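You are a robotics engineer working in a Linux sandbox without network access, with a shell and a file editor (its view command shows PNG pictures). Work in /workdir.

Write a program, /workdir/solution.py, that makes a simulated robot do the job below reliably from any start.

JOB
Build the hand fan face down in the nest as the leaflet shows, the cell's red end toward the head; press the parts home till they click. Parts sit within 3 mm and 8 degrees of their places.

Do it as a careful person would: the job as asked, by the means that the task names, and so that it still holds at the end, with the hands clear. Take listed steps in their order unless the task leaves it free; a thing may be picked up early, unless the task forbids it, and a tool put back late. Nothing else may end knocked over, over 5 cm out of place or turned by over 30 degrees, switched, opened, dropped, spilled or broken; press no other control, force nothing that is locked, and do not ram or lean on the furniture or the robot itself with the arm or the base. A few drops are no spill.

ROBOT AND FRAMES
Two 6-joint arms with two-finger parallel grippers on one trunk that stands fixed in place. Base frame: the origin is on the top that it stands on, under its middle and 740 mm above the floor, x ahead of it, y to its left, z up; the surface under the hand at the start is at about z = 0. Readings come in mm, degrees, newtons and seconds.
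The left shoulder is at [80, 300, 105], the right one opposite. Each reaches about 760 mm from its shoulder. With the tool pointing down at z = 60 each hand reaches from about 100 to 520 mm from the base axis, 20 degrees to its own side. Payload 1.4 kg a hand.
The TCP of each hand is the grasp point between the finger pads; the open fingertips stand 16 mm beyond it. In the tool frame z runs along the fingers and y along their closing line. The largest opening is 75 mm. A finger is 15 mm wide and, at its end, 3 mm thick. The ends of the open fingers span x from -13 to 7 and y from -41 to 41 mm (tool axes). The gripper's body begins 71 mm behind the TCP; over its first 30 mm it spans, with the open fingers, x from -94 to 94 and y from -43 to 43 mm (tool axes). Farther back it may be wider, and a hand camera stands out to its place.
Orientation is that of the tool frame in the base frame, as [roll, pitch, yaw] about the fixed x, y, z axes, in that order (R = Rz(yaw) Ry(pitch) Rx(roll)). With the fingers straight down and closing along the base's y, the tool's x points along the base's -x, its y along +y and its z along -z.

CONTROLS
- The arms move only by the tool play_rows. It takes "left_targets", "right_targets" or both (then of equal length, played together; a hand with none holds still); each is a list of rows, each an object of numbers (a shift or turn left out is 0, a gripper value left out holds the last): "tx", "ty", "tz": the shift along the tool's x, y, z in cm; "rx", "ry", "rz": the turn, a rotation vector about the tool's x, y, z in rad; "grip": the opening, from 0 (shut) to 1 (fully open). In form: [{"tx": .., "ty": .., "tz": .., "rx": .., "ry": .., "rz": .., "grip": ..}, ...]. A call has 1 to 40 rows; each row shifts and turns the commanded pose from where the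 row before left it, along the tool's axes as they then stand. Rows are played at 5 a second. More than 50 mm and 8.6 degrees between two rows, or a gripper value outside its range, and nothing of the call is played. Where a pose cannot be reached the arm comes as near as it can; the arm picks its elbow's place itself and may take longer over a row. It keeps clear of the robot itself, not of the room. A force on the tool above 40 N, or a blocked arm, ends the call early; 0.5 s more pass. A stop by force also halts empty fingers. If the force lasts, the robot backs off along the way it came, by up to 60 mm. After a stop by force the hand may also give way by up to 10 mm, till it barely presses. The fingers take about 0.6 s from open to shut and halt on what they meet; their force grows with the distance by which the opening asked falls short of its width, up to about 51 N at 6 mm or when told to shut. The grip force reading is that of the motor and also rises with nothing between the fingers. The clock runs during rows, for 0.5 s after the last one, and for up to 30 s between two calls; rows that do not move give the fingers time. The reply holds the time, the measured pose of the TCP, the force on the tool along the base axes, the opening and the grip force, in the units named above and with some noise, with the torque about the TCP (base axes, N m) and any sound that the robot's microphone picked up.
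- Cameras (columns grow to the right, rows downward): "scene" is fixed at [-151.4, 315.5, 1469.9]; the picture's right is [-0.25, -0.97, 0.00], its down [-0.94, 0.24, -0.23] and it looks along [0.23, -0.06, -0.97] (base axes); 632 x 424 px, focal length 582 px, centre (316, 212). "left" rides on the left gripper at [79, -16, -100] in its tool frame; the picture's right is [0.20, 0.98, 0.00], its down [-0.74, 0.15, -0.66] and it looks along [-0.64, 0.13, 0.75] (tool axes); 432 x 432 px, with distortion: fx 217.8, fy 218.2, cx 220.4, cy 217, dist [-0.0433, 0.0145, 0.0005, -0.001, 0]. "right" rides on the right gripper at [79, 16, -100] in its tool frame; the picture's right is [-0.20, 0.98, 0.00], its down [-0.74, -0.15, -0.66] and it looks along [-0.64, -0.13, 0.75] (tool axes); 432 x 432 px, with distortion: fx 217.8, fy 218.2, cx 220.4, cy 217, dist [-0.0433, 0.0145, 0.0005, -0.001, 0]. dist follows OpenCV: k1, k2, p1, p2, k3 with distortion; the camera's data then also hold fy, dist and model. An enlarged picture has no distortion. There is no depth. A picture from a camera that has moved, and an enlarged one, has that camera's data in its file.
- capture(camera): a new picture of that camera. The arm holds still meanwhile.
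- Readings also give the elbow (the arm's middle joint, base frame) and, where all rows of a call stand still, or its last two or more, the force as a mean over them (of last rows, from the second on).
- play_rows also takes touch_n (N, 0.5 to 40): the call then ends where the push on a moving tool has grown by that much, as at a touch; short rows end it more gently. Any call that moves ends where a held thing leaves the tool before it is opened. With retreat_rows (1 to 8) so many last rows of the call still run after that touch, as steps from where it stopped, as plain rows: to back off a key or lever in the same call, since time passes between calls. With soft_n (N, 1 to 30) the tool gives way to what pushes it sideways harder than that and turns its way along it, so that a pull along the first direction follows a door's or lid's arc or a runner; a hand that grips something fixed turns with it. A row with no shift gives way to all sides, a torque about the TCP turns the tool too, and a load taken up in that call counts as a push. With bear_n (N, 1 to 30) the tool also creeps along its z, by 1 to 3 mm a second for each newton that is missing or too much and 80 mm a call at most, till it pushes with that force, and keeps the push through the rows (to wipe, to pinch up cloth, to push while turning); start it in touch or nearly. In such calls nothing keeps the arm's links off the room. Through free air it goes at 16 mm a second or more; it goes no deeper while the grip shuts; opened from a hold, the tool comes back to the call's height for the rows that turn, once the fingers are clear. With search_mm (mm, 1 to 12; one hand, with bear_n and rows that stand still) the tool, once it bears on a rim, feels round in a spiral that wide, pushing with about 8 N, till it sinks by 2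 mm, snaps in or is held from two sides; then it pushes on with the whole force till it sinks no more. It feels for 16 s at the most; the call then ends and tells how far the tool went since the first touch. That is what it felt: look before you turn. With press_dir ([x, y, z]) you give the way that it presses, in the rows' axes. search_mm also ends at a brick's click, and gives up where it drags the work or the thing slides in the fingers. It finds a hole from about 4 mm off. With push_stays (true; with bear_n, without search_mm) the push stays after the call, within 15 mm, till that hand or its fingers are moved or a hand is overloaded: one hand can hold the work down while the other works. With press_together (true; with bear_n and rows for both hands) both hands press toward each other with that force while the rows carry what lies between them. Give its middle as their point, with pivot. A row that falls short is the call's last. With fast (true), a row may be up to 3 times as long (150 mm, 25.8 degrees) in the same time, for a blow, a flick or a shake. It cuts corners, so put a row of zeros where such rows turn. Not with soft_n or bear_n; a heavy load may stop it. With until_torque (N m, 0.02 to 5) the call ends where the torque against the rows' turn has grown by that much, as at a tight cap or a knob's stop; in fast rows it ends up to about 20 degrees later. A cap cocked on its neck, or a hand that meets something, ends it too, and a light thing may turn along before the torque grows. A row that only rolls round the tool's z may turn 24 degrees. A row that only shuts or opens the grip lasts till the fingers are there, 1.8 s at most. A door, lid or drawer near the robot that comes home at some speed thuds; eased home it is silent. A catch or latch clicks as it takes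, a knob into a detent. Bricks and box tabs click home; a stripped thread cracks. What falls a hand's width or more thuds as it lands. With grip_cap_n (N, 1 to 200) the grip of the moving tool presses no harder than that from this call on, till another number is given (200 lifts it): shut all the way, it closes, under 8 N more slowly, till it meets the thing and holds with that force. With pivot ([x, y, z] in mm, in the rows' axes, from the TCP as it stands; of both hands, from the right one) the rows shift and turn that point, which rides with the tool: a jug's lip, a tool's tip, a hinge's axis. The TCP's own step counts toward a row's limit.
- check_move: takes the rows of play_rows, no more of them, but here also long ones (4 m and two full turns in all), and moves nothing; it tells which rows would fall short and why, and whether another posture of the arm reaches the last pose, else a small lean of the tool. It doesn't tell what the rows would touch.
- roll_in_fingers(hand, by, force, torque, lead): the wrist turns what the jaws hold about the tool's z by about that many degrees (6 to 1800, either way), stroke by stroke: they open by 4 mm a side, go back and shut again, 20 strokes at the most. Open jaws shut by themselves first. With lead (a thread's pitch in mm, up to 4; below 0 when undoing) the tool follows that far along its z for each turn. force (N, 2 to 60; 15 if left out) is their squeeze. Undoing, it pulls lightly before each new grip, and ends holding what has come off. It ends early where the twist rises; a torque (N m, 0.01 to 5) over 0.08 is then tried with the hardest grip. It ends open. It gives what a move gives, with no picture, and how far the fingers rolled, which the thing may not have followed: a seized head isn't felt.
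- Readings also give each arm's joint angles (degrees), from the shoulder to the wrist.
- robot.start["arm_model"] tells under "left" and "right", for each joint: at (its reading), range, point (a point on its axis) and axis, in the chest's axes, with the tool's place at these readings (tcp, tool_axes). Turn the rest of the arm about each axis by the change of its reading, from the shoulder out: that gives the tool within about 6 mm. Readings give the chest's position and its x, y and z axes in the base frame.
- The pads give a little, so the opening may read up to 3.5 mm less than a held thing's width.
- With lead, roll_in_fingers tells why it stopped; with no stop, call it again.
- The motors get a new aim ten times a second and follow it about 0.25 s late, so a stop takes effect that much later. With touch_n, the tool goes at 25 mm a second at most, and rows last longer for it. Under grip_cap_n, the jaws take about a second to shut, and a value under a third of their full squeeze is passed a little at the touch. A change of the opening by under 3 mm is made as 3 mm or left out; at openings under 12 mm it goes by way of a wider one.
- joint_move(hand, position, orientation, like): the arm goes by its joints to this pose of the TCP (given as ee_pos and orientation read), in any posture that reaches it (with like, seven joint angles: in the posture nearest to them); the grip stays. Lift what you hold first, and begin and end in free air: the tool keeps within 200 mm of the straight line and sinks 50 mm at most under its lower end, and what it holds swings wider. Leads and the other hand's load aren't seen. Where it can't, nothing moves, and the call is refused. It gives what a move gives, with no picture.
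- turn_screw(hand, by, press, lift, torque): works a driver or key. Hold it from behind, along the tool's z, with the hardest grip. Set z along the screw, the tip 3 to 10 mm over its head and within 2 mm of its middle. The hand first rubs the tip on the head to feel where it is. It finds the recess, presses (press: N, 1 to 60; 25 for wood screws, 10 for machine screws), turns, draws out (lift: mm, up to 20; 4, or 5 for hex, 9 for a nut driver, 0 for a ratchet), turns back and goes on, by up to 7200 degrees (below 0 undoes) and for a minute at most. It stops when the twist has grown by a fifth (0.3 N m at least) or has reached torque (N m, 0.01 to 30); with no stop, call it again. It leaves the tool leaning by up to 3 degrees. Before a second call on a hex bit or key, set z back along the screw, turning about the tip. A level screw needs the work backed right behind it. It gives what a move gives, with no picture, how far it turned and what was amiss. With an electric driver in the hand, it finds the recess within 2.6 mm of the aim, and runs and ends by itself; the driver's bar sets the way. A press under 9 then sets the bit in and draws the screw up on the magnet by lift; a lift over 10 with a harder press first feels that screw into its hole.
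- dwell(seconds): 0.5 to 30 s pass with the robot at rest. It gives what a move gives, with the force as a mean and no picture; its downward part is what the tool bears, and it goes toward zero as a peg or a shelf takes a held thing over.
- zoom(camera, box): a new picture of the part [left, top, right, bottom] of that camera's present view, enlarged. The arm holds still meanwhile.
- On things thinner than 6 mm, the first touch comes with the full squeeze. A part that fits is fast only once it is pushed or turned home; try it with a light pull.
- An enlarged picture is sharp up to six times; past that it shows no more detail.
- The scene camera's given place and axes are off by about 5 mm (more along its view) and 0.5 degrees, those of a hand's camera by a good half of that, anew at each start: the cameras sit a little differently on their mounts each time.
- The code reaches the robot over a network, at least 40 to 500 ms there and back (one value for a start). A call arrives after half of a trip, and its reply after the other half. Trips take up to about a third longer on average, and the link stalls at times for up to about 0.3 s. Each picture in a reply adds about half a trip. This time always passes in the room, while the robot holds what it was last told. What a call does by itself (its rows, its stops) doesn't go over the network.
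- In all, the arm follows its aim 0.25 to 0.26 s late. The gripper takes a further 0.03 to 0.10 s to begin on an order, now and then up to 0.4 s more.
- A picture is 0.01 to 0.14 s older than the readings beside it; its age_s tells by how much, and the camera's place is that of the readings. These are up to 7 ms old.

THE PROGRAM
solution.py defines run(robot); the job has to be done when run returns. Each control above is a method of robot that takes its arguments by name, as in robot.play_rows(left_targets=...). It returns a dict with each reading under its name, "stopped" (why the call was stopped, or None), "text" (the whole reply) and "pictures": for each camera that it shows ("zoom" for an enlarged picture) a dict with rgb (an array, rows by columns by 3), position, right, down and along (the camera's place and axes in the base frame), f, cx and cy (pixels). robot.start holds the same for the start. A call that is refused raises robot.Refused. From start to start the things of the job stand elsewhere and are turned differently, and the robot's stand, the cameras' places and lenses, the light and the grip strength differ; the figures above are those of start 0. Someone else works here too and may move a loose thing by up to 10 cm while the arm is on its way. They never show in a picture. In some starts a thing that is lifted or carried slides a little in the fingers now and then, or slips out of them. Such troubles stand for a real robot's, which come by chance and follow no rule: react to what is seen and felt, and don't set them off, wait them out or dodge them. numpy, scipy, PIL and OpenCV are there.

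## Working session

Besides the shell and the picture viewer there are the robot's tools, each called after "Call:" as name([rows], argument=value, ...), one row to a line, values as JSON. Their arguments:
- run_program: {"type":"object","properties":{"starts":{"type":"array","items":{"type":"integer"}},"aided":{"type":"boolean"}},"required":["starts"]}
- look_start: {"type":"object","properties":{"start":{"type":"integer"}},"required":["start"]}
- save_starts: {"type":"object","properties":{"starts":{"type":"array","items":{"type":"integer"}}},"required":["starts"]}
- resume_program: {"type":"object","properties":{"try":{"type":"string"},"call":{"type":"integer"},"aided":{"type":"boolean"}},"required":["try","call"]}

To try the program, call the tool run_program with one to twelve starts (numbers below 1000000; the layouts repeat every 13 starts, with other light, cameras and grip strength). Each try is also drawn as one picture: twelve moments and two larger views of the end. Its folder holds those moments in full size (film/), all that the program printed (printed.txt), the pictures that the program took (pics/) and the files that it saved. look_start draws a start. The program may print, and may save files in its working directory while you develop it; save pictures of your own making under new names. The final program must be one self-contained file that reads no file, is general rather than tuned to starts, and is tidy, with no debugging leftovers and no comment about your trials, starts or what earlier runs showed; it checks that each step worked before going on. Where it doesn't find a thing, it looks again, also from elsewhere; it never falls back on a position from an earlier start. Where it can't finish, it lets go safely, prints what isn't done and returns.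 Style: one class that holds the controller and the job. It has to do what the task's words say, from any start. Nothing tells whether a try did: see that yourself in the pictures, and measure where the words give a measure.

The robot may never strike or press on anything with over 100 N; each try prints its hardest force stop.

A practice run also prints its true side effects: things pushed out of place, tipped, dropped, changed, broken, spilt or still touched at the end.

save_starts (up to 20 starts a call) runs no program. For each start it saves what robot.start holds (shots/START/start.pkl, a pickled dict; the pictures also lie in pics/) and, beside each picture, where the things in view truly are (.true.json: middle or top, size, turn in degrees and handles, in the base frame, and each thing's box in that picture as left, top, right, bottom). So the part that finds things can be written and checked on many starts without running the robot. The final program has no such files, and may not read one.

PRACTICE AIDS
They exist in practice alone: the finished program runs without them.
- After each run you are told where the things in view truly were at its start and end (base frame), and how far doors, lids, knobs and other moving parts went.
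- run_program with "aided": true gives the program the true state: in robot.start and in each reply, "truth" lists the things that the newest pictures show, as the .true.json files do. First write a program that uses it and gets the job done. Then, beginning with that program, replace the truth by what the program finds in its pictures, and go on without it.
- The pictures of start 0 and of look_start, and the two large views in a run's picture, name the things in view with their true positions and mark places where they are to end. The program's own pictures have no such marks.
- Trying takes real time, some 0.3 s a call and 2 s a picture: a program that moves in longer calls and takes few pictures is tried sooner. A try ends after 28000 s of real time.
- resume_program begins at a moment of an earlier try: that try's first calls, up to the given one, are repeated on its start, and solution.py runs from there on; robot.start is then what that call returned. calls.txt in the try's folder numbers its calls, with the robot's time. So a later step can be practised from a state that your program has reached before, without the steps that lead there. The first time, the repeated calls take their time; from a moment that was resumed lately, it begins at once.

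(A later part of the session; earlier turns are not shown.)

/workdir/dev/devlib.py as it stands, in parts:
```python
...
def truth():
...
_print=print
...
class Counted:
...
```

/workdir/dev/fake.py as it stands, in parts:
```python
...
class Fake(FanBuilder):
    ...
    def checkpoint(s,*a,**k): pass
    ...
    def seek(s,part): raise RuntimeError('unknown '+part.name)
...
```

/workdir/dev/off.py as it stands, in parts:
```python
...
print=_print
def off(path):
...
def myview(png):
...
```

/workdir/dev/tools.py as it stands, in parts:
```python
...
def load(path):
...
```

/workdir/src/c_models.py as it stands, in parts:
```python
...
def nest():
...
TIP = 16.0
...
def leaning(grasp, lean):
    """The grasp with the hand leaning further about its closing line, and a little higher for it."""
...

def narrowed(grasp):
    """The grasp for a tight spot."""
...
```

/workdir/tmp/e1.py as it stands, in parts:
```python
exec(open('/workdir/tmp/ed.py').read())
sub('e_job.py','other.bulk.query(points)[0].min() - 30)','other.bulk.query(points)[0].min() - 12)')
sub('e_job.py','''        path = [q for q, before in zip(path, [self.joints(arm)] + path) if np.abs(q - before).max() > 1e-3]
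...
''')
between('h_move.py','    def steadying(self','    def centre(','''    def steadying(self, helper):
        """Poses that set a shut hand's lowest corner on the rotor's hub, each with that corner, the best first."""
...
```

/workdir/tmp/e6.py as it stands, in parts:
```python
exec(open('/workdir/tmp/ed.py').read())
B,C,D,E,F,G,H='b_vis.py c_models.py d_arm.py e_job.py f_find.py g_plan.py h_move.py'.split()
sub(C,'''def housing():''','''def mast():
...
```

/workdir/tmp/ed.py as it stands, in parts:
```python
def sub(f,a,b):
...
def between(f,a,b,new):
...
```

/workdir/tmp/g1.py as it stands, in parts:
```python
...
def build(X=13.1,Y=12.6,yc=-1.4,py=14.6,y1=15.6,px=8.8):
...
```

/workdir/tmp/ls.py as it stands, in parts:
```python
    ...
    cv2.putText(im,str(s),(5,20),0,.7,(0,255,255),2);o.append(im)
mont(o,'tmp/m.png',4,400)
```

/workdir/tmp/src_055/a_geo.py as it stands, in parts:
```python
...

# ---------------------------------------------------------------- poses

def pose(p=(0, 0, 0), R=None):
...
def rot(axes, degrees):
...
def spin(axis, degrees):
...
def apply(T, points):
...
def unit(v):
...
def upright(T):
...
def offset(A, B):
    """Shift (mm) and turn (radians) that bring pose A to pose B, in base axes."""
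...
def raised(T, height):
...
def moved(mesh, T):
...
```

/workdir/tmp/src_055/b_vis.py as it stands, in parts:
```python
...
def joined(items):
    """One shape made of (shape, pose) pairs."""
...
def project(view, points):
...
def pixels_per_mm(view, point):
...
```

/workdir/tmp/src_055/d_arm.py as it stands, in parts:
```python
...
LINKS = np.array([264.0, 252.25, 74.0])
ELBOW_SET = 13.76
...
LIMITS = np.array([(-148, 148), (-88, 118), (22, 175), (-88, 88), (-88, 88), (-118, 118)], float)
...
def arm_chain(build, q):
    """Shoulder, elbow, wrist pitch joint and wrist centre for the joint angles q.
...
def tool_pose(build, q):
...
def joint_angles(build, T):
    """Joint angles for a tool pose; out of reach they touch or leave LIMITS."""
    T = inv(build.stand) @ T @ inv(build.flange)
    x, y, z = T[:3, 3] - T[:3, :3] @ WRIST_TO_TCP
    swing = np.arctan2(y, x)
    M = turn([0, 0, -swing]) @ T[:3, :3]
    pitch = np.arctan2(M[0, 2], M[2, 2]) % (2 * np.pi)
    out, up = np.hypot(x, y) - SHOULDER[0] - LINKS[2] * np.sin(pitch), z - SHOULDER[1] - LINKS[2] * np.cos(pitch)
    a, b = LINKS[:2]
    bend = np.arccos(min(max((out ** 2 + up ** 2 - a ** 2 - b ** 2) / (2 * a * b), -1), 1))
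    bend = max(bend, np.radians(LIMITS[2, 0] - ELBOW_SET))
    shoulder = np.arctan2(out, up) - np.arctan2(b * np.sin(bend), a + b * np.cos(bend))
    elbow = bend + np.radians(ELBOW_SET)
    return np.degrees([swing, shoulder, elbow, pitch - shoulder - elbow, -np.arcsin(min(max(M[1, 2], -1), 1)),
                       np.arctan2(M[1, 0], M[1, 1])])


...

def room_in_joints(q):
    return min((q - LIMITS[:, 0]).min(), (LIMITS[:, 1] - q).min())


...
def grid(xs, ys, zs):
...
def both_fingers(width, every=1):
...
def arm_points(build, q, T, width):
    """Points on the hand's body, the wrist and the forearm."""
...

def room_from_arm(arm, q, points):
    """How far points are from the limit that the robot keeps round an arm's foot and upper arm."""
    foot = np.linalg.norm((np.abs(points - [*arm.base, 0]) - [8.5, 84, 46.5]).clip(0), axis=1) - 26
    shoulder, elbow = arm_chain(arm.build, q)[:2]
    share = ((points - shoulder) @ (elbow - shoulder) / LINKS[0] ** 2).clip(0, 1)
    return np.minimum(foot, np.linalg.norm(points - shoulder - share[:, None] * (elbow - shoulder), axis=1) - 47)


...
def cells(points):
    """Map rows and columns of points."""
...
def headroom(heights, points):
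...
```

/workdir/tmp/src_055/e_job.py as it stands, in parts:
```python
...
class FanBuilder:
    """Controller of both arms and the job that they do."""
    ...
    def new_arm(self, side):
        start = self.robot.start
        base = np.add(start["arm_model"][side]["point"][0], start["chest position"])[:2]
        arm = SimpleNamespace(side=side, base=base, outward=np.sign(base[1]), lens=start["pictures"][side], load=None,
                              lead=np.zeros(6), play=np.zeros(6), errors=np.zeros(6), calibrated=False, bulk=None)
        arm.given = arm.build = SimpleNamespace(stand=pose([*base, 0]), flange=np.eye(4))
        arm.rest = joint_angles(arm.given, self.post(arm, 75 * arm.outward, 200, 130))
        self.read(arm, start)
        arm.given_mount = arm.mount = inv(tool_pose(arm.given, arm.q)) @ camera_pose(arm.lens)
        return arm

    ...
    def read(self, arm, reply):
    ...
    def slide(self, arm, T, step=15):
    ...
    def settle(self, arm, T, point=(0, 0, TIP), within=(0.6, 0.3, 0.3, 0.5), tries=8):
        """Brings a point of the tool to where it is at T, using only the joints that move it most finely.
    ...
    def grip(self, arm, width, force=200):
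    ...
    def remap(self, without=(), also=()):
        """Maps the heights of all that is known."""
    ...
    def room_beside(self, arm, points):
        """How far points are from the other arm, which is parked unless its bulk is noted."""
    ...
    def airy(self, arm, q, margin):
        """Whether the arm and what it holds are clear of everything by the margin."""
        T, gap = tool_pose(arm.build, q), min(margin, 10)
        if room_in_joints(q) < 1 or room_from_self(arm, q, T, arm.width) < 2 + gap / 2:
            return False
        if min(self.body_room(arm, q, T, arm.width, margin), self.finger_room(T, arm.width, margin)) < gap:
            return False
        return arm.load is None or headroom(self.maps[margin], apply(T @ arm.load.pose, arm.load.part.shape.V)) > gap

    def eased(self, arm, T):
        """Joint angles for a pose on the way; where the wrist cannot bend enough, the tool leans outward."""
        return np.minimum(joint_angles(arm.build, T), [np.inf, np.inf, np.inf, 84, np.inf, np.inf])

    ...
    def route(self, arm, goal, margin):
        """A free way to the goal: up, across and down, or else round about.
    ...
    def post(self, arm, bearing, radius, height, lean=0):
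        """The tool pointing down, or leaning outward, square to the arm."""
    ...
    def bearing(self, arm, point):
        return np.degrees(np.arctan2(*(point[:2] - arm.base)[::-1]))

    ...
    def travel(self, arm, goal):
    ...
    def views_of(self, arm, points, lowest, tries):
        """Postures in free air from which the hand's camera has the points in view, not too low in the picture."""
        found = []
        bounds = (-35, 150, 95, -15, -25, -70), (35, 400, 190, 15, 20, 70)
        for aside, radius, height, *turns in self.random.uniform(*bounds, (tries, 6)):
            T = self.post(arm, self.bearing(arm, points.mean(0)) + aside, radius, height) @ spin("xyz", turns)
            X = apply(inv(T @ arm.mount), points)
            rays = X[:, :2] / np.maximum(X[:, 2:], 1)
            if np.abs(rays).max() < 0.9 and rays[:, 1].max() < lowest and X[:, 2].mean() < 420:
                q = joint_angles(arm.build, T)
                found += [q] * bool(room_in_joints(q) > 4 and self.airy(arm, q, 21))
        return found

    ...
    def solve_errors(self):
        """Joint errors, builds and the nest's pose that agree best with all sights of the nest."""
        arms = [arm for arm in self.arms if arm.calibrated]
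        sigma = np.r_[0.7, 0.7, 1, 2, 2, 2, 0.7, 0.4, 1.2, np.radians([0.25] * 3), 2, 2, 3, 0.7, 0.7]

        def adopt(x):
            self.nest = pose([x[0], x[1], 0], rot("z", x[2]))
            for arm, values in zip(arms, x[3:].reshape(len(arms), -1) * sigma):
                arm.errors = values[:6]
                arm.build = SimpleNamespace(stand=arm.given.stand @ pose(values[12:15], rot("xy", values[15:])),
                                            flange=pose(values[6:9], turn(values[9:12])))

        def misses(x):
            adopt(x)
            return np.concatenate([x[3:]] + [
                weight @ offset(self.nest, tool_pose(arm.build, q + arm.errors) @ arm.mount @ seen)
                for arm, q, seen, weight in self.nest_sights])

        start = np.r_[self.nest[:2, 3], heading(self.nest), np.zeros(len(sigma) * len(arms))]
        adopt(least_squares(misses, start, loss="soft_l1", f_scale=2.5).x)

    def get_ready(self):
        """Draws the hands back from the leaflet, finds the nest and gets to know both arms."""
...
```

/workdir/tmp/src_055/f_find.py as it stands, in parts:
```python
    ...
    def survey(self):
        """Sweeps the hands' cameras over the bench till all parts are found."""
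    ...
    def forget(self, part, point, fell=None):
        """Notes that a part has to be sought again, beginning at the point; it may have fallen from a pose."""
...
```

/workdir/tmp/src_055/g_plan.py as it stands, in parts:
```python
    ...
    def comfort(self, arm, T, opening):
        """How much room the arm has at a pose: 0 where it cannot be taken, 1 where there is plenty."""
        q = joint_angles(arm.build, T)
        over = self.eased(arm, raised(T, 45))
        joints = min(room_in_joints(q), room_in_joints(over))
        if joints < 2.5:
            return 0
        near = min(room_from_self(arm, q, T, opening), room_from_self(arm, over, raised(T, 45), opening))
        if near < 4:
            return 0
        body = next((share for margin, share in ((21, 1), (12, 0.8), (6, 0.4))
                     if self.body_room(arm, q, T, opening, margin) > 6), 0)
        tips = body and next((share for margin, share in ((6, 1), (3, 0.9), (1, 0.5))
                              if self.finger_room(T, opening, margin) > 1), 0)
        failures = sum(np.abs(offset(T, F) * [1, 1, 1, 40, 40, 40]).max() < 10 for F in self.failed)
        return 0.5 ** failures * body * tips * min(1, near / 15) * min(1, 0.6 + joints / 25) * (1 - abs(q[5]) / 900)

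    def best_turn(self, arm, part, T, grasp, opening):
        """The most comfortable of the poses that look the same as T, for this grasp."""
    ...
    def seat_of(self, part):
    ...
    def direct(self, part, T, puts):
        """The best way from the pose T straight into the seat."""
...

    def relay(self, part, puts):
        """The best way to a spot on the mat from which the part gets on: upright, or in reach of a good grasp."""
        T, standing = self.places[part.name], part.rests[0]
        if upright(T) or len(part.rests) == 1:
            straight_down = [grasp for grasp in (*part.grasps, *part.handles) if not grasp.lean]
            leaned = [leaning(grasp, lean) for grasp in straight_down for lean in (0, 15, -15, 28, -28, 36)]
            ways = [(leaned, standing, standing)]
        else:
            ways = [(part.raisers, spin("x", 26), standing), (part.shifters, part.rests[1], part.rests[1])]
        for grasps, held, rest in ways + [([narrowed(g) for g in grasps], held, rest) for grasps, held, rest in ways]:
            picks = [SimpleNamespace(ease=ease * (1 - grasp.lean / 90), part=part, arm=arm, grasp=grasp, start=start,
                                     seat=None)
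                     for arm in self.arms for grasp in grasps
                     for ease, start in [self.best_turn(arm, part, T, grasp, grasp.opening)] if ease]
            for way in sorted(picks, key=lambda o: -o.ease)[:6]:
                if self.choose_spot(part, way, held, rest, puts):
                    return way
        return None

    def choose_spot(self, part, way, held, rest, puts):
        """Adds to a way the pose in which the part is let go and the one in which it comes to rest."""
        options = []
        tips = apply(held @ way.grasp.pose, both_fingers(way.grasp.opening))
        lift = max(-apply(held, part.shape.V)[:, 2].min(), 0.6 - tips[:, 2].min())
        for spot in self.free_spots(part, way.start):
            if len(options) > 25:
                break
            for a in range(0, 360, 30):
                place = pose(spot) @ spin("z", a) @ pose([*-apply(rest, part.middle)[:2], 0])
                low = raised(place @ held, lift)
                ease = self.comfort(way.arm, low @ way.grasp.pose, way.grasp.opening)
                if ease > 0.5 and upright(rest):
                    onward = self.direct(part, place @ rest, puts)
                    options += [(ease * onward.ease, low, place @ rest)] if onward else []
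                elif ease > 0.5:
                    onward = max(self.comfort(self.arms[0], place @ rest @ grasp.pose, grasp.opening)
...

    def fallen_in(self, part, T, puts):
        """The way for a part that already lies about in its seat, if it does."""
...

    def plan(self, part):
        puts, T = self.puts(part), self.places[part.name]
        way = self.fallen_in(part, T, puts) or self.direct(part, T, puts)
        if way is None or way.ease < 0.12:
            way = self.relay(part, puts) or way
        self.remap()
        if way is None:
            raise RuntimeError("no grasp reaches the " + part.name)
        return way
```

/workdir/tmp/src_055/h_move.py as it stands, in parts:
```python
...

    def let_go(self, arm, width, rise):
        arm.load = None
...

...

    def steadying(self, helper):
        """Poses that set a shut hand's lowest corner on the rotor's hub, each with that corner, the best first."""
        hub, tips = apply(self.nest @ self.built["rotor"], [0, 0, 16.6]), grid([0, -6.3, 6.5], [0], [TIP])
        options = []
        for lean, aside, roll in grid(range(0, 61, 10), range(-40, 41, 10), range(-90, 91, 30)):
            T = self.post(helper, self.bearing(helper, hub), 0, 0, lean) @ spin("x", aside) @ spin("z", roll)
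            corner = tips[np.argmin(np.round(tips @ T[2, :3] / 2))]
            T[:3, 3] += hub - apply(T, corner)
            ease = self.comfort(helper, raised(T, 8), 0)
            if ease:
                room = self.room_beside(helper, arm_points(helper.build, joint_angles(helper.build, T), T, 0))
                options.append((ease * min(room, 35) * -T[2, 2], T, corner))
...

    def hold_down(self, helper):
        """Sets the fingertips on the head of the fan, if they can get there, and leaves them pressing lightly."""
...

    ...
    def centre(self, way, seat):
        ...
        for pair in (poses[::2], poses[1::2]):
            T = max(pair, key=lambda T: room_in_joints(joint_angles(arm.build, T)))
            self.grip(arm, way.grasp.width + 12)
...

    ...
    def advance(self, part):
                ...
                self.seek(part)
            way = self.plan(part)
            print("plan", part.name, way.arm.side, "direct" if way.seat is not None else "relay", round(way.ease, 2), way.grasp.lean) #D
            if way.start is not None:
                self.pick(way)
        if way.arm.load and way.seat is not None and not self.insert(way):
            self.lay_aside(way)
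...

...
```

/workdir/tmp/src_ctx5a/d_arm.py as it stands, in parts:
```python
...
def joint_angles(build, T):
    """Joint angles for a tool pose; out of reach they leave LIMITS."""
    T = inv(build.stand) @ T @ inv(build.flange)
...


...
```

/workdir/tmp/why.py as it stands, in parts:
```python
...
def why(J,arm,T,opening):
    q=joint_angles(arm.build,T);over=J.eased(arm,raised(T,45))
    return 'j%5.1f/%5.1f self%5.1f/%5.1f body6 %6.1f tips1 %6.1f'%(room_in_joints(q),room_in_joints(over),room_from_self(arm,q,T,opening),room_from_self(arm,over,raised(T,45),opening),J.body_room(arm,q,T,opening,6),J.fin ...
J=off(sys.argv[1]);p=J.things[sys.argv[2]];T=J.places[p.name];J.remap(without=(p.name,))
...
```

```bash
cd /workdir && python3 - <<'E'
exec(open('tmp/ed.py').read())
sub('d_arm.py','''def room_in_joints(q):
    return min((q - LIMITS[:, 0]).min(), (LIMITS[:, 1] - q).min())''','''def room_in_joints(arm, q):
    """How far the readings at the true joint angles q are from their limits."""
    reading = q - arm.errors
    return min((reading - LIMITS[:, 0]).min(), (LIMITS[:, 1] - reading).min())''')
sub('d_arm.py','out of reach they touch or leave LIMITS','out of reach they leave LIMITS')
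sub('d_arm.py','np.radians(LIMITS[2, 0] - ELBOW_SET))','np.radians(LIMITS[2, 0] - 4 - ELBOW_SET))')
between('d_arm.py','def room_from_arm','# ------','''def room_from_arm(arm, reading, points):
    """How far points are from the limit that the robot keeps round an arm's foot and upper arm."""
    foot = np.linalg.norm((np.abs(points - [*arm.base, 0]) - [8.5, 84, 46.5]).clip(0), axis=1) - 26
    shoulder, elbow = arm_chain(arm.given, reading)[:2]
    share = ((points - shoulder) @ (elbow - shoulder) / LINKS[0] ** 2).clip(0, 1)
    return np.minimum(foot, np.linalg.norm(points - shoulder - share[:, None] * (elbow - shoulder), axis=1) - 47)


def room_from_self(arm, q, width):
    """How far the hand and its camera are from that limit of their own arm, which goes by the readings."""
    body = grid([-94, -64, -35, -6], [-44, 0, 44], [-60, -95])
    points = np.vstack([both_fingers(width, 4), body, [77.5, -16 * arm.outward, -115]])
    room = room_from_arm(arm, q - arm.errors, apply(tool_pose(arm.given, q - arm.errors), points))
    return min(room[:-1].min(), room[-1] - 17)


''')
sub('e_job.py','if room_in_joints(q) < 1 or room_from_self(arm, q, T, arm.width) < 2 + gap / 2:','if room_in_joints(arm, q) < 1 or room_from_self(arm, q, arm.width) < 3 + gap / 2:')
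sub('e_job.py','bool(room_in_joints(q) > 4','bool(room_in_joints(arm, q) > 4')
sub('e_job.py','np.minimum(joint_angles(arm.build, T), [np.inf, np.inf, np.inf, 84, np.inf, np.inf])','np.minimum(joint_angles(arm.build, T), arm.errors + [np.inf, np.inf, np.inf, 84, np.inf, np.inf])')
sub('g_plan.py','min(room_in_joints(q), room_in_joints(over))','min(room_in_joints(arm, q), room_in_joints(arm, over))')
sub('g_plan.py','min(room_from_self(arm, q, T, opening), room_from_self(arm, over, raised(T, 45), opening))','min(room_from_self(arm, q, opening), room_from_self(arm, over, opening))')
sub('h_move.py','room_in_joints(joint_angles(arm.build, T))','room_in_joints(arm, joint_angles(arm.build, T))')
sub('e_job.py','''        self.read(arm, start)
''','''        self.read(arm, start)
        arm.home = arm.q
''')
sub('e_job.py','''        """Joint errors, builds and the nest's pose that agree best with all sights of the nest."""''','''        """Joint errors, builds and the nest's pose that agree best with all sights of the nest.

        These leave a common shift open; it is fixed by taking the first reading of each hand as about right."""''')
sub('e_job.py','np.radians([0.25] * 3), 2, 2, 3, 0.7, 0.7]','np.radians([0.25] * 3), 8, 2, 4, 0.7, 0.7]')
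sub('e_job.py','''            return np.concatenate([x[3:]] + [
''','''            at_home = [offset(tool_pose(arm.given, arm.home), tool_pose(arm.build, arm.home + arm.errors))[:2] / [2, 4]
                       for arm in arms]
            return np.concatenate([x[3:], *at_home] + [
''')
E
sed -i 's/room_in_joints(q)/room_in_joints(arm,q)/; s/room_in_joints(over)/room_in_joints(arm,over)/; s/room_from_self(arm,q,T,opening)/room_from_self(arm,q,opening)/; s/room_from_self(arm,over,raised(T,45),opening)/room_from_self(arm,over,opening)/' dev/fake.py tmp/why.py; grep -n "def offset" -A6 src/a_geo.py; python3 tmp/why.py runs/055_start52/cp_0229_trouble.pk motor | grep ^left | cut -c1-100; ls runs/055_start49/my | head -20 | tr '\n' ' '; cat runs/055_start49/my/$(ls runs/055_start49/my | head -1)
```

```text
67:def offset(A, B):
68-    """Shift (mm) and turn (radians) that bring pose A to pose B, in base axes."""
69-    return np.r_[B[:3, 3] - A[:3, 3], rotvec(B[:3, :3] @ A[:3, :3].T)]
70-
71-
72-def nudged(T, step):
73-    return pose(T[:3, 3] + step[:3], turn(step[3:]) @ T[:3, :3])
left 31 j-53.1/-52.9 self-14.6/  9.8 body6   39.7 tips1  -17.9 q[ 70. -15. 144.  82.   5. 171.]
left 31 j 21.9/ 10.4 self-10.1/ -7.0 body6   22.3 tips1  -17.8 q[ 74.   9. 134.  69.   3.  -6.]
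left 0 j-30.2/-29.9 self-34.9/-36.9 body6   11.9 tips1  -14.5 q[ 48. -57. 156.  81.  -0. 148.]
left 15 j  3.6/  4.0 self-34.3/-44.3 body6  -14.6 tips1  -36.1 q[-18. -65. 161.  87. -14.  81.]
left 15 j-46.5/-46.3 self-38.8/-14.0 body6   29.9 tips1  -16.2 q[ 64. -36. 151.  80.   4. 164.]
left 28 j  7.2/  4.0 self-26.0/-46.2 body6  -40.7 tips1  -52.1 q[-66. -45. 165.  83. -15.  31.]
left 28 j-52.2/-52.0 self-18.8/  5.3 body6   46.8 tips1  -17.6 q[ 69. -18. 145.  81.   5. 170.]
left 35 j  8.2/  4.0 self-26.0/-33.3 body6  -55.3 tips1  -58.2 q[-75. -31. 166.  77. -14.  21.]
left 35 j-54.1/-54.0 self-14.1/ 14.1 body6   30.0 tips1  -18.2 q[ 71. -10. 142.  83.   5. 172.]
left 0 j 25.4/ 17.5 self-22.0/ -7.9 body6   35.9 tips1  -14.5 q[ 69. -30. 149.  62.  -0. -11.]
left 15 j 26.8/ 14.6 self-13.8/ -6.3 body6   52.9 tips1  -16.1 q[ 72. -10. 142.  64.   2.  -8.]
left 15 j 19.4/ 18.7 self-17.4/-10.3 body6    7.1 tips1  -16.1 q[ 62. -51. 155.  63.  -5. -17.]
left 28 j 23.0/ 11.3 self-10.4/ -6.9 body6   28.6 tips1  -17.5 q[ 73.   5. 136.  68.   3.  -6.]
left 28 j 15.7/ 16.9 self-21.1/-11.9 body6  -12.4 tips1  -17.5 q[ 47. -69. 159.  68. -15. -31.]
left 35 j 20.4/  9.2 self-10.0/ -7.1 body6   13.9 tips1  -18.1 q[ 74.  13. 132.  70.   3.  -6.]
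left 35 j 13.9/ 11.4 self-24.8/-16.4 body6  -27.0 tips1  -18.2 q[ 24. -74. 160.  74. -28. -51.]
left 0 j 20.6/ 10.8 self-26.0/ -8.3 body6   60.3 tips1  -15.7 q[ 91. -42. 154.  69.  -0. -79.]
left 15 j 20.3/ 11.9 self-26.0/-10.3 body6   40.9 tips1  -17.3 q[115. -31. 154.  66.  12. -54.]
left 15 j  8.8/  6.7 self-18.3/ -4.4 body6   57.3 tips1  -15.5 q[  61.  -39.  152.   73.  -14. -110.
left 28 j 20.2/ 12.4 self-26.0/-16.9 body6   27.8 tips1  -18.7 q[128. -16. 153.  64.  18. -39.]
left 28 j-14.1/-14.2 self-15.1/  2.3 body6   40.7 tips1  -15.5 q[  41.  -27.  149.   77.  -21. -132.
left 35 j 15.9/ 12.8 self-26.0/-19.8 body6   13.3 tips1  -19.3 q[132.  -6. 151.  64.  20. -33.]
left 35 j-23.6/-23.6 self-14.5/  5.0 body6   23.9 tips1  -15.5 q[  34.  -19.  147.   79.  -23. -142.
left 0 j 22.9/ 15.0 self -6.5/ -5.1 body6   57.2 tips1  -15.7 q[ 43. -35. 151.  64.  -0.  52.]
left 15 j 26.1/ 14.6 self  1.5/  0.9 body6   34.0 tips1  -15.4 q[ 28. -19. 148.  64.  -9.  37.]
left 15 j 21.3/ 12.6 self-15.3/ -8.6 body6   55.6 tips1  -17.4 q[ 67. -44. 153.  68.  14.  76.]
left 28 j 26.2/ 13.4 self  0.1/  1.4 body6   11.0 tips1  -16.2 q[ 21.  -3. 144.  64. -14.  28.]
left 28 j 13.6/  6.5 self-25.4/-11.3 body6   46.3 tips1  -18.8 q[ 93. -39. 153.  73.  26. 104.]
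left 35 j 25.0/ 12.5 self -1.2/  0.7 body6   -2.1 tips1  -16.3 q[ 19.   5. 142.  66. -16.  24.]
left 35 j -1.6/ -1.3 self-26.0/ -8.8 body6   29.5 tips1  -19.4 q[105. -32. 153.  76.  31. 119.]
0014_calib.json 0014_calib.png 0016_calib.json 0016_calib.png 0018_calib.json 0018_calib.png 0020_calib.json 0020_calib.png 0022_calib.json 0022_calib.png 0024_calib.json 0024_calib.png 0026_calib.json 0026_calib.png 0028_calib.json 0028_calib.png 0037_calib.json 0037_calib.png 0039_calib.json 0039_calib.png {"f": 292.6, "cx": 304.6, "cy": 266.0, "cam": [[0.12216799277987683, 0.6912725802972953, 0.7121918289823711, 154.98815325356105], [0.9911865582733999, -0.12201142972095427, -0.05159862125657649, 262.9993504032241], [0.05122683123390388, 0.7122186677885994, -0.7000859811588611, 194.68791474241976], [0.0, 0.0, 0.0, 1.0]], "hand": [[-0.9441270375765495, 0.3196860254419562, 0.08015598576559167, 240.277643607328], [0.32352117734564123, 0.9453651108360202, 0.04023499748836249, 256.18938223996145], [-0.06291410593673737, 0.0639191078717723, -0.9959699608537689, 102.20694634905595], [0.0, 0.0, 0.0, 1.0]], "w": 0.0}
```

```bash
cd /workdir && cat > dev/moved.py <<'E'
# plan() on randomly moved parts: moved.py n seed cp...
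exec(open('/workdir/dev/off.py').read())
N,seed=int(sys.argv[1]),int(sys.argv[2]);bad=[];tot=0
for path in sys.argv[3:]:
    J=off(path);rng=np.random.default_rng(seed)
    for p in J.parts:
        T0=J.places.get(p.name)
        if T0 is not None and abs(T0[2,3]-14)>.1:
            c=apply(T0,p.middle)*[1,1,0]
            for k in range(N):
                J.places[p.name]=T0;J.remap(without=(p.name,))
                for _ in range(200):
                    a=rng.uniform(0,6.283);T=pose(c+rng.uniform(50,100)*np.r_[np.cos(a),np.sin(a),0])@spin('z',rng.uniform(-30,30))@pose(-c)@T0
                    V=apply(T,p.shape.V)
                    if J.maps[6][cells(V)].max()<0 and V[:,0].min()>-20: break
                J.places[p.name]=T;tot+=1;t=time.process_time()
                try: J.plan(p)
                except RuntimeError:
                    m=apply(T,p.middle);A=min(J.arms,key=lambda a:np.linalg.norm(m[:2]-a.base))
                    _print(path.split('/')[1][-2:],p.name,'at',m[:2].round(),'rel',(m[:2]-A.base).round(),'r%d'%np.linalg.norm(m[:2]-A.base),'%.0fs'%(time.process_time()-t),flush=True)
                    bad.append((path,p.name,T))
        J.built[p.name]=J.seat_of(p);J.places.pop(p.name,None);J.assembly=joined([(J.assembly,np.eye(4)),(p.shape,J.built[p.name])])
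_print(len(bad),'of',tot);pickle.dump(bad,open('/workdir/tmp/bad%d.pk'%seed,'wb'))
E
L=($(ls runs/055_*/cp_*surveyed.pk runs/049_start48/cp_*surveyed.pk)); export OMP_NUM_THREADS=1 OPENBLAS_NUM_THREADS=1
(timeout 560 python3 dev/moved.py 4 1 ${L[@]:0:7} > tmp/o1 2>&1 &) ; timeout 560 python3 dev/moved.py 4 2 ${L[@]:7} > tmp/o2 2>&1; sleep 15; cat tmp/o1 tmp/o2
```

```text
48 rotor at [465. 485.] rel [405. 185.] r445 0s
48 rotor at [465. 454.] rel [405. 154.] r433 0s
49 cell at [489. 142.] rel [ 429. -158.] r456 0s
51 cell clamp at [455. 206.] rel [396. -94.] r406 0s
52 cell clamp at [430. 209.] rel [370. -91.] r380 0s
53 heat sink at [ 38. -62.] rel [-22. 238.] r238 0s
55 cell at [ 405. -288.] rel [345.  12.] r344 0s
56 cell clamp at [ 461. -104.] rel [402. 196.] r446 0s
56 cell clamp at [ 442. -206.] rel [382.  94.] r393 0s
57 cell clamp at [ 70. 180.] rel [  10. -120.] r120 0s
58 motor at [115. 310.] rel [55. 10.] r55 0s
58 cell at [145. 253.] rel [ 85. -47.] r96 0s
6 of 240
```

```bash
cd /workdir && cat tmp/o1 | tail -1; for d in runs/036_* runs/039_* runs/049_* runs/055_*; do n=$(grep -m1 -oP "(?<=TROUBLE the ).*(?= is no longer)" $d/log.txt); [ -n "$n" ] && echo "$(basename $d) L$(( $(echo $d | grep -oP '\d+$') % 13 )) $(grep "^found $n" $d/log.txt | sed -E 's/ +/ /g' | tr '\n' ' ' | cut -c1-200)"; done
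```

```text
6 of 280
036_start14 L1 found motor [392.1 -34.2 7.6] 153 1.84 found motor [454.42 -87.12 7.6 ] -167 1.98 
036_start16 L3 found motor [ 19.58 108.74 7.6 ] 11 1.83 found motor [314.67 -22.73 7.6 ] -45 1.83 
039_start27 L1 found rotor [117.89 195.92 0. ] 13 2.18 found rotor [200.67 228.13 0. ] 11 2.16 
039_start31 L5 found cell [252.01 259.97 0. ] 1 2.23 found cell clamp [ 38.66 129.56 0. ] 171 2.18 found cell [196.13 262.53 0. ] 74 2.23 
039_start33 L7 found motor [ 70.43 151.83 7.6 ] 100 1.99 found motor [140.97 78.05 7.6 ] -36 1.96 
049_start40 L1 found motor [391.54 -36.06 7.6 ] 153 1.82 found motor [377.09 35.5 7.6 ] -89 1.86 
049_start48 L9 found front housing [351.12 276.24 0. ] 117 2.08 found front housing [329.43 362.87 0. ] 119 2.09 
055_start52 L0 found motor [100.14 451.73 7.6 ] 156 1.94 found motor [ 97.35 373.99 7.6 ] 170 2.16 
055_start53 L1 found motor [392.25 -35.13 7.6 ] 152 1.81 found motor [ 399.03 -188.63 7.6 ] -160 1.89 
055_start54 L2 found grille [259.48 90.11 0. ] -1 2.19 found grille [268.71 5.73 0. ] 0 2.17 
055_start57 L5 found grille [190.08 38.53 0. ] 0 2.16 found grille [115.49 -22.87 0. ] -1 2.14 
055_start58 L6 found motor [157.95 255.51 7.6 ] -16 1.96 found motor [ 156.38 -122.81 -0. ] 0 2.01 
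055_start60 L8 found front housing [95.61 90.36 0. ] -4 2.15 found front housing [149.54 74.28 0. ] 0 2.18 
```

```bash
cd /workdir && python3 - <<'E'
exec(open('tmp/ed.py').read())
between('g_plan.py','    def relay(self, part, puts):','    def choose_spot','''    def carries(self, part, T):
        """Sets of grasps that move a part lying at T, each with the poses in which it is then let go and rests."""
        standing = part.rests[0]
        if upright(T) or len(part.rests) == 1:
            straight_down = [grasp for grasp in (*part.grasps, *part.handles) if not grasp.lean]
            leaned = [leaning(grasp, lean) for grasp in straight_down for lean in (0, 15, -15, 28, -28, 36)]
            ways = [(leaned, standing, standing)]
        else:
            ways = [(part.raisers, spin("x", 26), standing), (part.shifters, part.rests[1], part.rests[1])]
        return ways + [([narrowed(grasp) for grasp in grasps], held, rest) for grasps, held, rest in ways]

    def picks(self, part, T, grasps):
        """The ways to take the part at T with one of the grasps, the best first."""
        ways = [SimpleNamespace(ease=ease * (1 - grasp.lean / 90), part=part, arm=arm, grasp=grasp, start=start,
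                                seat=None)
                for arm in self.arms for grasp in grasps
                for ease, start in [self.best_turn(arm, part, T, grasp, grasp.opening)] if ease]
        return sorted(ways, key=lambda way: -way.ease)

    def relay(self, part, T, puts):
        """The best way to a spot on the mat from which the part gets on: upright, or in reach of a good grasp."""
        for grasps, held, rest in self.carries(part, T):
            for way in self.picks(part, T, grasps)[:6]:
                if self.choose_spot(part, way, held, rest, puts):
                    return way
        return None

''')
between('g_plan.py','    def plan(self, part):',None,'''    def plan(self, part):
        """The best next way for a loose part, if a grasp reaches it."""
        puts, T = self.puts(part), self.places[part.name]
        way = self.fallen_in(part, T, puts) or self.direct(part, T, puts)
        if way is None or way.ease < 0.12:
            way = self.relay(part, T, puts) or way
        self.remap()
        return way

    def pointings(self, arm, point, leans, step):
        """Poses that set a shut hand's lowest corner on a point, each with that corner."""
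        tips = grid([0, -6.3, 6.5], [0], [TIP])
        for lean, aside, roll in grid(leans, range(-40, 41, step), range(-90, 91, 30)):
            T = self.post(arm, self.bearing(arm, point), 0, 0, lean) @ spin("x", aside) @ spin("z", roll)
            corner = tips[np.argmin(np.round(tips @ T[2, :3] / 2))]
            T[:3, 3] += point - apply(T, corner)
            yield T, corner

    def plan_nudge(self, part):
        """A push along the mat that brings a part within reach of a grasp: hand, first pose, corner and shift."""
        T, beside = self.places[part.name], self.maps[3]
        V, middle = apply(T, part.shape.V), apply(T, part.middle)
        self.remap(without=(part.name,))
        gains = []
        for shift in [rot("z", a) @ [40, 0, 0] for a in range(0, 360, 20)]:
            if max(self.maps[0][cells(V + share * shift)].max() for share in (0.3, 0.6, 0.9, 1.2)) < 0:
                ways = self.picks(part, pose(shift) @ T, self.carries(part, T)[-1][0])
                gains += [(way.ease, shift) for way in ways[:1]]
        for _, shift in sorted(gains, key=lambda gain: -gain[0]):
            point = [*(middle + unit(shift) * (((V - middle) @ unit(shift)).min() - 13))[:2], 2]
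            options = [(-P[2, 2] * min(self.comfort(arm, pose(s * shift) @ P, 0) for s in (0, 0.6, 1.2)), arm, P, corner)
                       for arm in self.arms for P, corner in self.pointings(arm, point, range(-45, 46, 15), 20)
                       if headroom(beside, apply(P, both_fingers(0))) > 0 and self.comfort(arm, P, 0)]
            ease, arm, P, corner = max(options, key=lambda o: o[0], default=[0] * 4)
            if ease:
                self.remap()
                return arm, P, corner, 1.2 * shift
        raise RuntimeError("no grasp reaches the " + part.name)
''')
between('h_move.py','    def steadying(self, helper):','    def hold_down','''    def steadying(self, helper):
        """Poses that set a shut hand on the rotor's hub, each with the corner that touches, the best first."""
        hub, options = apply(self.nest @ self.built["rotor"], [0, 0, 16.6]), []
        for T, corner in self.pointings(helper, hub, range(0, 61, 10), 10):
            ease = self.comfort(helper, raised(T, 8), 0)
            if ease:
                room = self.room_beside(helper, arm_points(helper.build, joint_angles(helper.build, T), T, 0))
                options.append((ease * min(room, 35) * -T[2, 2], T, corner))
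        return [option[1:] for option in sorted(options, key=lambda o: -o[0])]

''')
sub('h_move.py','''    def let_go(self, arm, width, rise):''','''    def nudge(self, part):
        """Pushes a part out of a tight spot with the shut fingertips."""
        arm, start, corner, shift = self.plan_nudge(part)
        print("plan nudge", arm.side, "nudge", 1, start[:3].round(2).tolist(), shift) #D
        T = self.places[part.name]
        height = apply(T, part.shape.V)[:, 2].max()
        self.failed.append(start)
        self.grip(arm, 0)
        self.travel(arm, raised(start, height + 15))
        self.forget(part, apply(T, part.middle) + 0.8 * shift)
        self.slide(arm, raised(start, 2), 6)
        self.settle(arm, start, corner, within=(0.7, 1.5, 1.5, 4), tries=3)
        self.slide(arm, pose(shift) @ start, 4)
        self.slide(arm, raised(pose(0.9 * shift) @ start, height + 15), 8)
        self.remap()

    def let_go(self, arm, width, rise):''')
sub('h_move.py','''            way = self.plan(part)
''','''            way = self.plan(part)
            if way is None:
                self.nudge(part)
                return
''')
sub('e_job.py','np.arctan2(*(point[:2] - arm.base)[::-1])','np.arctan2(*(point[:2] - arm.base)[::-1])')
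E
sed -i 's/point = \[\*(middle + unit(shift) \* (((V - middle) @ unit(shift)).min() - 13))\[:2\], 2\]/point = np.append((middle + unit(shift) * (((V - middle) @ unit(shift)).min() - 13))[:2], 2)/' src/g_plan.py
cat > tmp/nd.py <<'E'
exec(open('/workdir/dev/off.py').read())
bad=sum([pickle.load(open('tmp/bad%d.pk'%k,'rb')) for k in (1,2)],[])
bad+=[(glob.glob('runs/055_start53/cp_*surveyed.pk')[0],'motor',pose([454,-87,7.6])@spin('z',-167)@spin('x',90)),('runs/055_start52/cp_0229_trouble.pk','motor',pose([106,373,7.6])@spin('z',170)@spin('x',90))]
for path,name,T in bad:
    J=off(path)
    for p in J.parts:
        if p.name==name: break
        if p.name not in J.built: J.built[p.name]=J.seat_of(p);J.places.pop(p.name,None);J.assembly=joined([(J.assembly,np.eye(4)),(p.shape,J.built[p.name])])
    J.places[name]=T;J.remap();t=time.process_time()
    w=J.plan(p);V=apply(T,p.shape.V)
    gap=next((m for m in (0,1,3,6,12,21) if (J.remap(without=(name,)) or J.maps[m][cells(V)].max()>0)),99);J.remap()
    try:
        r='plan ok' if w else J.plan_nudge(p)
        if not w: r='%s z %s shift %s way %s'%(r[0].side,r[1][:3,2],r[3],bool(J.route(r[0],raised(r[1],30),3)))
    except RuntimeError as e: r=e
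    print(path[5:16],name,T[:2,3].round(),'gap<',gap,r,'%.0fs'%(time.process_time()-t))
E
python3 tmp/nd.py
```

```text
049_start48 rotor [465. 485.] gap< 12 left z [ 0.74 -0.09 -0.66] shift [-24.    41.57   0.  ] way True 2s
049_start48 rotor [465. 454.] gap< 12 left z [ 0.65  0.28 -0.71] shift [-24.   -41.57   0.  ] way True 2s
055_start49 cell [489. 142.] gap< 12 left z [ 0.45 -0.21 -0.87] shift [-8.34 47.27  0.  ] way True 1s
055_start51 cell clamp [455. 206.] gap< 21 left z [ 0.4  -0.42 -0.81] shift [-24.   -41.57   0.  ] way True 1s
055_start52 cell clamp [430. 209.] gap< 12 left z [ 0.3   0.3  -0.91] shift [ -8.34 -47.27   0.  ] way True 1s
055_start53 heat sink [ 38. -62.] gap< 12 right z [-0.1   0.49 -0.87] shift [48.  0.  0.] way False 2s
055_start55 cell [ 405. -288.] gap< 21 right z [ 0.14 -0.66 -0.74] shift [-8.34 47.27  0.  ] way True 1s
055_start56 cell clamp [ 461. -104.] gap< 21 left z [ 0.57 -0.11 -0.81] shift [-8.34 47.27  0.  ] way True 1s
055_start56 cell clamp [ 442. -206.] gap< 99 right z [ 0.72 -0.18 -0.66] shift [-48.   0.   0.] way True 1s
055_start57 cell clamp [ 70. 180.] gap< 12 left z [-0.31  0.29 -0.91] shift [48.  0.  0.] way True 1s
055_start58 motor [120. 319.] gap< 12 no grasp reaches the motor 1s
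055_start58 cell [145. 253.] gap< 21 left z [-0.42  0.01 -0.91] shift [45.11 16.42  0.  ] way True 1s
055_start53 motor [454. -87.] gap< 12 plan ok 1s
055_start52 motor [106. 373.] gap< 3 plan ok 1s
```

```bash
cd /workdir && cat > tmp/body.py <<'E'
def run(robot):
    J=FanBuilder(Counted(robot));Counted.most=200
    try:
        J.get_ready();J.checkpoint('ready');J.survey();J.checkpoint('surveyed')
        tr=truth()
        _print([(A.side,A.build.stand[:3,3].round(1).tolist()) for A in J.arms],np.median([apply(T,J.things[n].middle)[:2]-tr[n]['centre'][:2] for n,T in J.places.items() if n in tr],axis=0))
        old=J.pointings
        J.pointings=lambda arm,point,leans,step:old(arm,point,[-30,30,45],step)
        for n in ('motor','cell clamp','rotor','cell'):
            p=J.things[n];p.searches=2;T=J.places[n]
            try:
                J.remap();J.nudge(p);want=p.near;J.seek(p)
                _print(n,'moved',offset(T,J.places[n])*[1,1,1,57,57,57],'off',apply(J.places[n],p.middle)-want)
            except RuntimeError as e: _print(n,e)
    except SystemExit: _print('LIMIT')
    except Exception:
        import traceback;_print(traceback.format_exc())
E
./mk tmp/body.py; for s in 49 52; do python3 dev/fake.py runs/055_start$s/cp_*surveyed.pk; done
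```

```text
built
055_start49 0 cpu 21 housing:Rl Dl | tile:Dl | sink:Dl | motor:Rl detour12:4/0s Dl | rotor:Dl | frame:Rl detour12:3/0s Dl | board:Dl | cell:Rl Dl | clamp:Dl | loop:Dl detour12:4/8s HOLD q[ 44.  54.  54.  43. -50.  13.] room23 lean54 ease0.99 | shell:Dl | grille:Dl | ring:Rr detour12:4/0s Dl detour12:3/1s
055_start52 0 cpu 16 housing:Dl | tile:Dl | sink:Dl | motor:Rl Dl | rotor:Dl detour12:3/0s detour12:4/0s | frame:Dl | board:Dl | cell:Dl | clamp:Rl Dl | loop:Dl detour12:3/5s HOLD q[ 51.  52.  66.  23. -53.  44.] room34 lean61 ease0.95 | shell:Rl Dl | grille:Dl(0.28) detour12:3/0s LIMIT[-58.  63.  18.  87.   0.  63.] detour12:3/0s | ring:Dl detour12:3/0s detour12:3/1s
```

Call:
run_program(starts=[49,55])

```text
start 49: the program ran to its end; ended at 298 s after 156 calls; force stops 0; side effects: none; picture: runs/058_start49/film.png
truly, at the start (base frame, mm): front housing middle [118.0, 449.0, 13.0], turned 109.0 degrees; ceramic cooler tile middle [233.0, 354.0, 16.0], turned -102.0 degrees; round grille middle [103.0, -86.0, 6.0], turned -134.0 degrees; copper heat sink middle [367.0, 259.0, 5.0], turned 162.0 degrees; small rotor middle [138.0, 228.0, 8.0], turned -99.0 degrees; bare frame middle [327.0, 497.0, 9.0], turned 142.0 degrees; driver board middle [222.0, 305.0, 19.0], turned -102.0 degrees; banded cell middle [446.0, 93.0, 9.0], turned 20.0 degrees; cell clamp middle [270.0, 64.0, 6.0], turned -24.0 degrees; wire loop middle [210.0, 257.0, 16.0], turned -102.0 degrees; open back shell middle [350.0, 8.0, 17.0], turned -13.0 degrees; trim ring middle [300.0, -186.0, 5.0], turned 157.0 degrees; parts pallet middle [222.0, 305.0, 8.0], turned -102.0 degrees; carton of trim rings middle [599.0, -345.0, 55.0],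 turned -88.0 degrees; hand fan leaflet middle [592.0, 180.0, 133.0], turned -87.0 degrees; carton of rotors middle [593.0, -155.0, 85.0], turned -89.0 degrees
truly, at the end (base frame, mm): front housing middle [118.0, 449.0, 13.0], turned 109.0 degrees; ceramic cooler tile middle [233.0, 354.0, 16.0], turned -102.0 degrees; round grille middle [103.0, -86.0, 6.0], turned -134.0 degrees; copper heat sink middle [367.0, 259.0, 5.0], turned 162.0 degrees; small rotor middle [143.0, 193.0, 8.0], turned -100.0 degrees; bare frame middle [327.0, 497.0, 9.0], turned 142.0 degrees; driver board middle [222.0, 305.0, 19.0], turned -102.0 degrees; banded cell middle [427.0, 98.0, 9.0], turned 20.0 degrees; cell clamp middle [256.0, 50.0, 6.0], turned -29.0 degrees; wire loop middle [210.0, 257.0, 16.0], turned -102.0 degrees; open back shell middle [350.0, 8.0, 17.0], turned -13.0 degrees; trim ring middle [300.0, -186.0, 5.0], turned 157.0 degrees; hand fan leaflet middle [592.0, 180.0, 133.0], turned -87.0 degrees; parts pallet middle [222.0, 305.0, 8.0], turned -102.0 degrees; carton of rotors middle [593.0, -155.0, 85.0], turned -89.0 degrees
[('left', [44.2, 302.5, -5.0]), ('right', [63.2, -302.0, -1.7])] [ 0.79 -0.12]
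motor moved [-36.63 -31.52   0.     0.33   0.34   4.66] off [-7.84 -7.43  0.09]
cell clamp moved [-12.08 -16.06   0.    -0.61   0.04  -4.89] off [ 26.33 -16.    -0.  ]
rotor moved [  3.03 -35.1    0.    -0.31  -0.1   -1.62] off [-3.65  2.77 -0.  ]
cell moved [-18.1    4.7    0.     0.04   0.04  -0.97] off [17.99 -8.44 -0.  ]

start 55: the program ran to its end; ended at 304 s after 161 calls; force stops 0; side effects: none; picture: runs/058_start55/film.png
truly, at the start (base frame, mm): front housing middle [244.0, 163.0, 13.0], turned -133.0 degrees; ceramic cooler tile middle [159.0, 25.0, 16.0], turned -97.0 degrees; round grille middle [261.0, -462.0, 6.0], turned -124.0 degrees; copper heat sink middle [221.0, 91.0, 5.0], turned 69.0 degrees; small motor middle [30.0, 94.0, 8.0], turned 12.0 degrees; small rotor middle [94.0, 150.0, 8.0], turned -131.0 degrees; bare frame middle [365.0, 14.0, 9.0], turned 13.0 degrees; driver board middle [153.0, -25.0, 19.0], turned -97.0 degrees; banded cell middle [380.0, -218.0, 9.0], turned -144.0 degrees; cell clamp middle [237.0, -306.0, 6.0], turned -132.0 degrees; wire loop middle [146.0, -75.0, 16.0], turned -97.0 degrees; open back shell middle [363.0, -361.0, 17.0], turned -2.0 degrees; trim ring middle [122.0, -544.0, 5.0], turned 36.0 degrees; carton of front housings middle [543.0, 345.0, 55.0], turned -92.0 degrees; hand fan leaflet middle [550.0, -183.0, 133.0], turned -86.0 degrees; carton of back shells middle [549.0, 155.0, 70.0], turned -91.0 degrees
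truly, at the end (base frame, mm): front housing middle [244.0, 163.0, 13.0], turned -133.0 degrees; ceramic cooler tile middle [159.0, 25.0, 16.0], turned -97.0 degrees; round grille middle [261.0, -462.0, 6.0], turned -124.0 degrees; copper heat sink middle [221.0, 91.0, 5.0], turned 69.0 degrees; small motor middle [17.0, 105.0, 7.0], turned 53.0 degrees; small rotor middle [127.0, 157.0, 8.0], turned -127.0 degrees; bare frame middle [365.0, 14.0, 9.0], turned 13.0 degrees; driver board middle [153.0, -25.0, 19.0], turned -97.0 degrees; banded cell middle [368.0, -180.0, 9.0], turned -152.0 degrees; cell clamp middle [227.0, -338.0, 6.0], turned -124.0 degrees; wire loop middle [146.0, -75.0, 16.0], turned -97.0 degrees; open back shell middle [363.0, -361.0, 17.0], turned -2.0 degrees; trim ring middle [122.0, -544.0, 5.0], turned 36.0 degrees; hand fan leaflet middle [550.0, -183.0, 133.0], turned -86.0 degrees; parts pallet middle [153.0, -25.0, 8.0], turned -97.0 degrees; carton of rotors middle [543.0, -505.0, 85.0], turned -89.0 degrees
[('right', [71.7, -302.4, -8.9]), ('left', [61.0, 301.4, -3.3])] [-0.67  0.96]
motor moved [-20.47   5.97   0.     0.13   0.08  41.65] off [ -7.48 -27.82  -0.03]
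cell clamp moved [-10.52 -35.73   0.     0.01   0.     7.84] off [ 8.69 -2.48 -0.  ]
rotor moved [32.92  9.01 -0.    0.33 -0.26 74.46] off [-5.39  8.96 -0.  ]
cell moved [-12.15  35.79   0.    -0.18  -0.27  -7.85] off [7.   2.56 0.  ]
```

```bash
cd /workdir; cat > tmp/lz.py <<'E'
exec(open('/workdir/dev/off.py').read())
ims=[]
for s,ks in [(56,(0,2,4)),(60,(0,4,8)),(53,(0,2,5)),(58,(0,)),(49,(0,)),(57,(0,))]:
    F=sorted(glob.glob('runs/055_start%d/my/*placed_wire_loop.png'%s))
    for k in ks:
        v=myview(F[k]);c=project(v,apply(v.j['seat'],[0,10,3]));ppm=pixels_per_mm(v,v.j['seat'][:3,3]);h=21*ppm
        M=np.array([[200/h,0,200-c[0]*200/h],[0,200/h,200-c[1]*200/h]]);im=cv2.warpAffine(v.rgb[...,::-1],M,(400,400),flags=cv2.INTER_CUBIC)
        cv2.putText(im,'%d/%d'%(s,k),(5,20),0,.7,(0,255,255),2);ims.append(im)
cv2.imwrite('tmp/m.png',np.vstack([np.hstack(ims[i:i+3]) for i in range(0,12,3)]))
E
python3 tmp/lz.py
```

```text
(no output)
```

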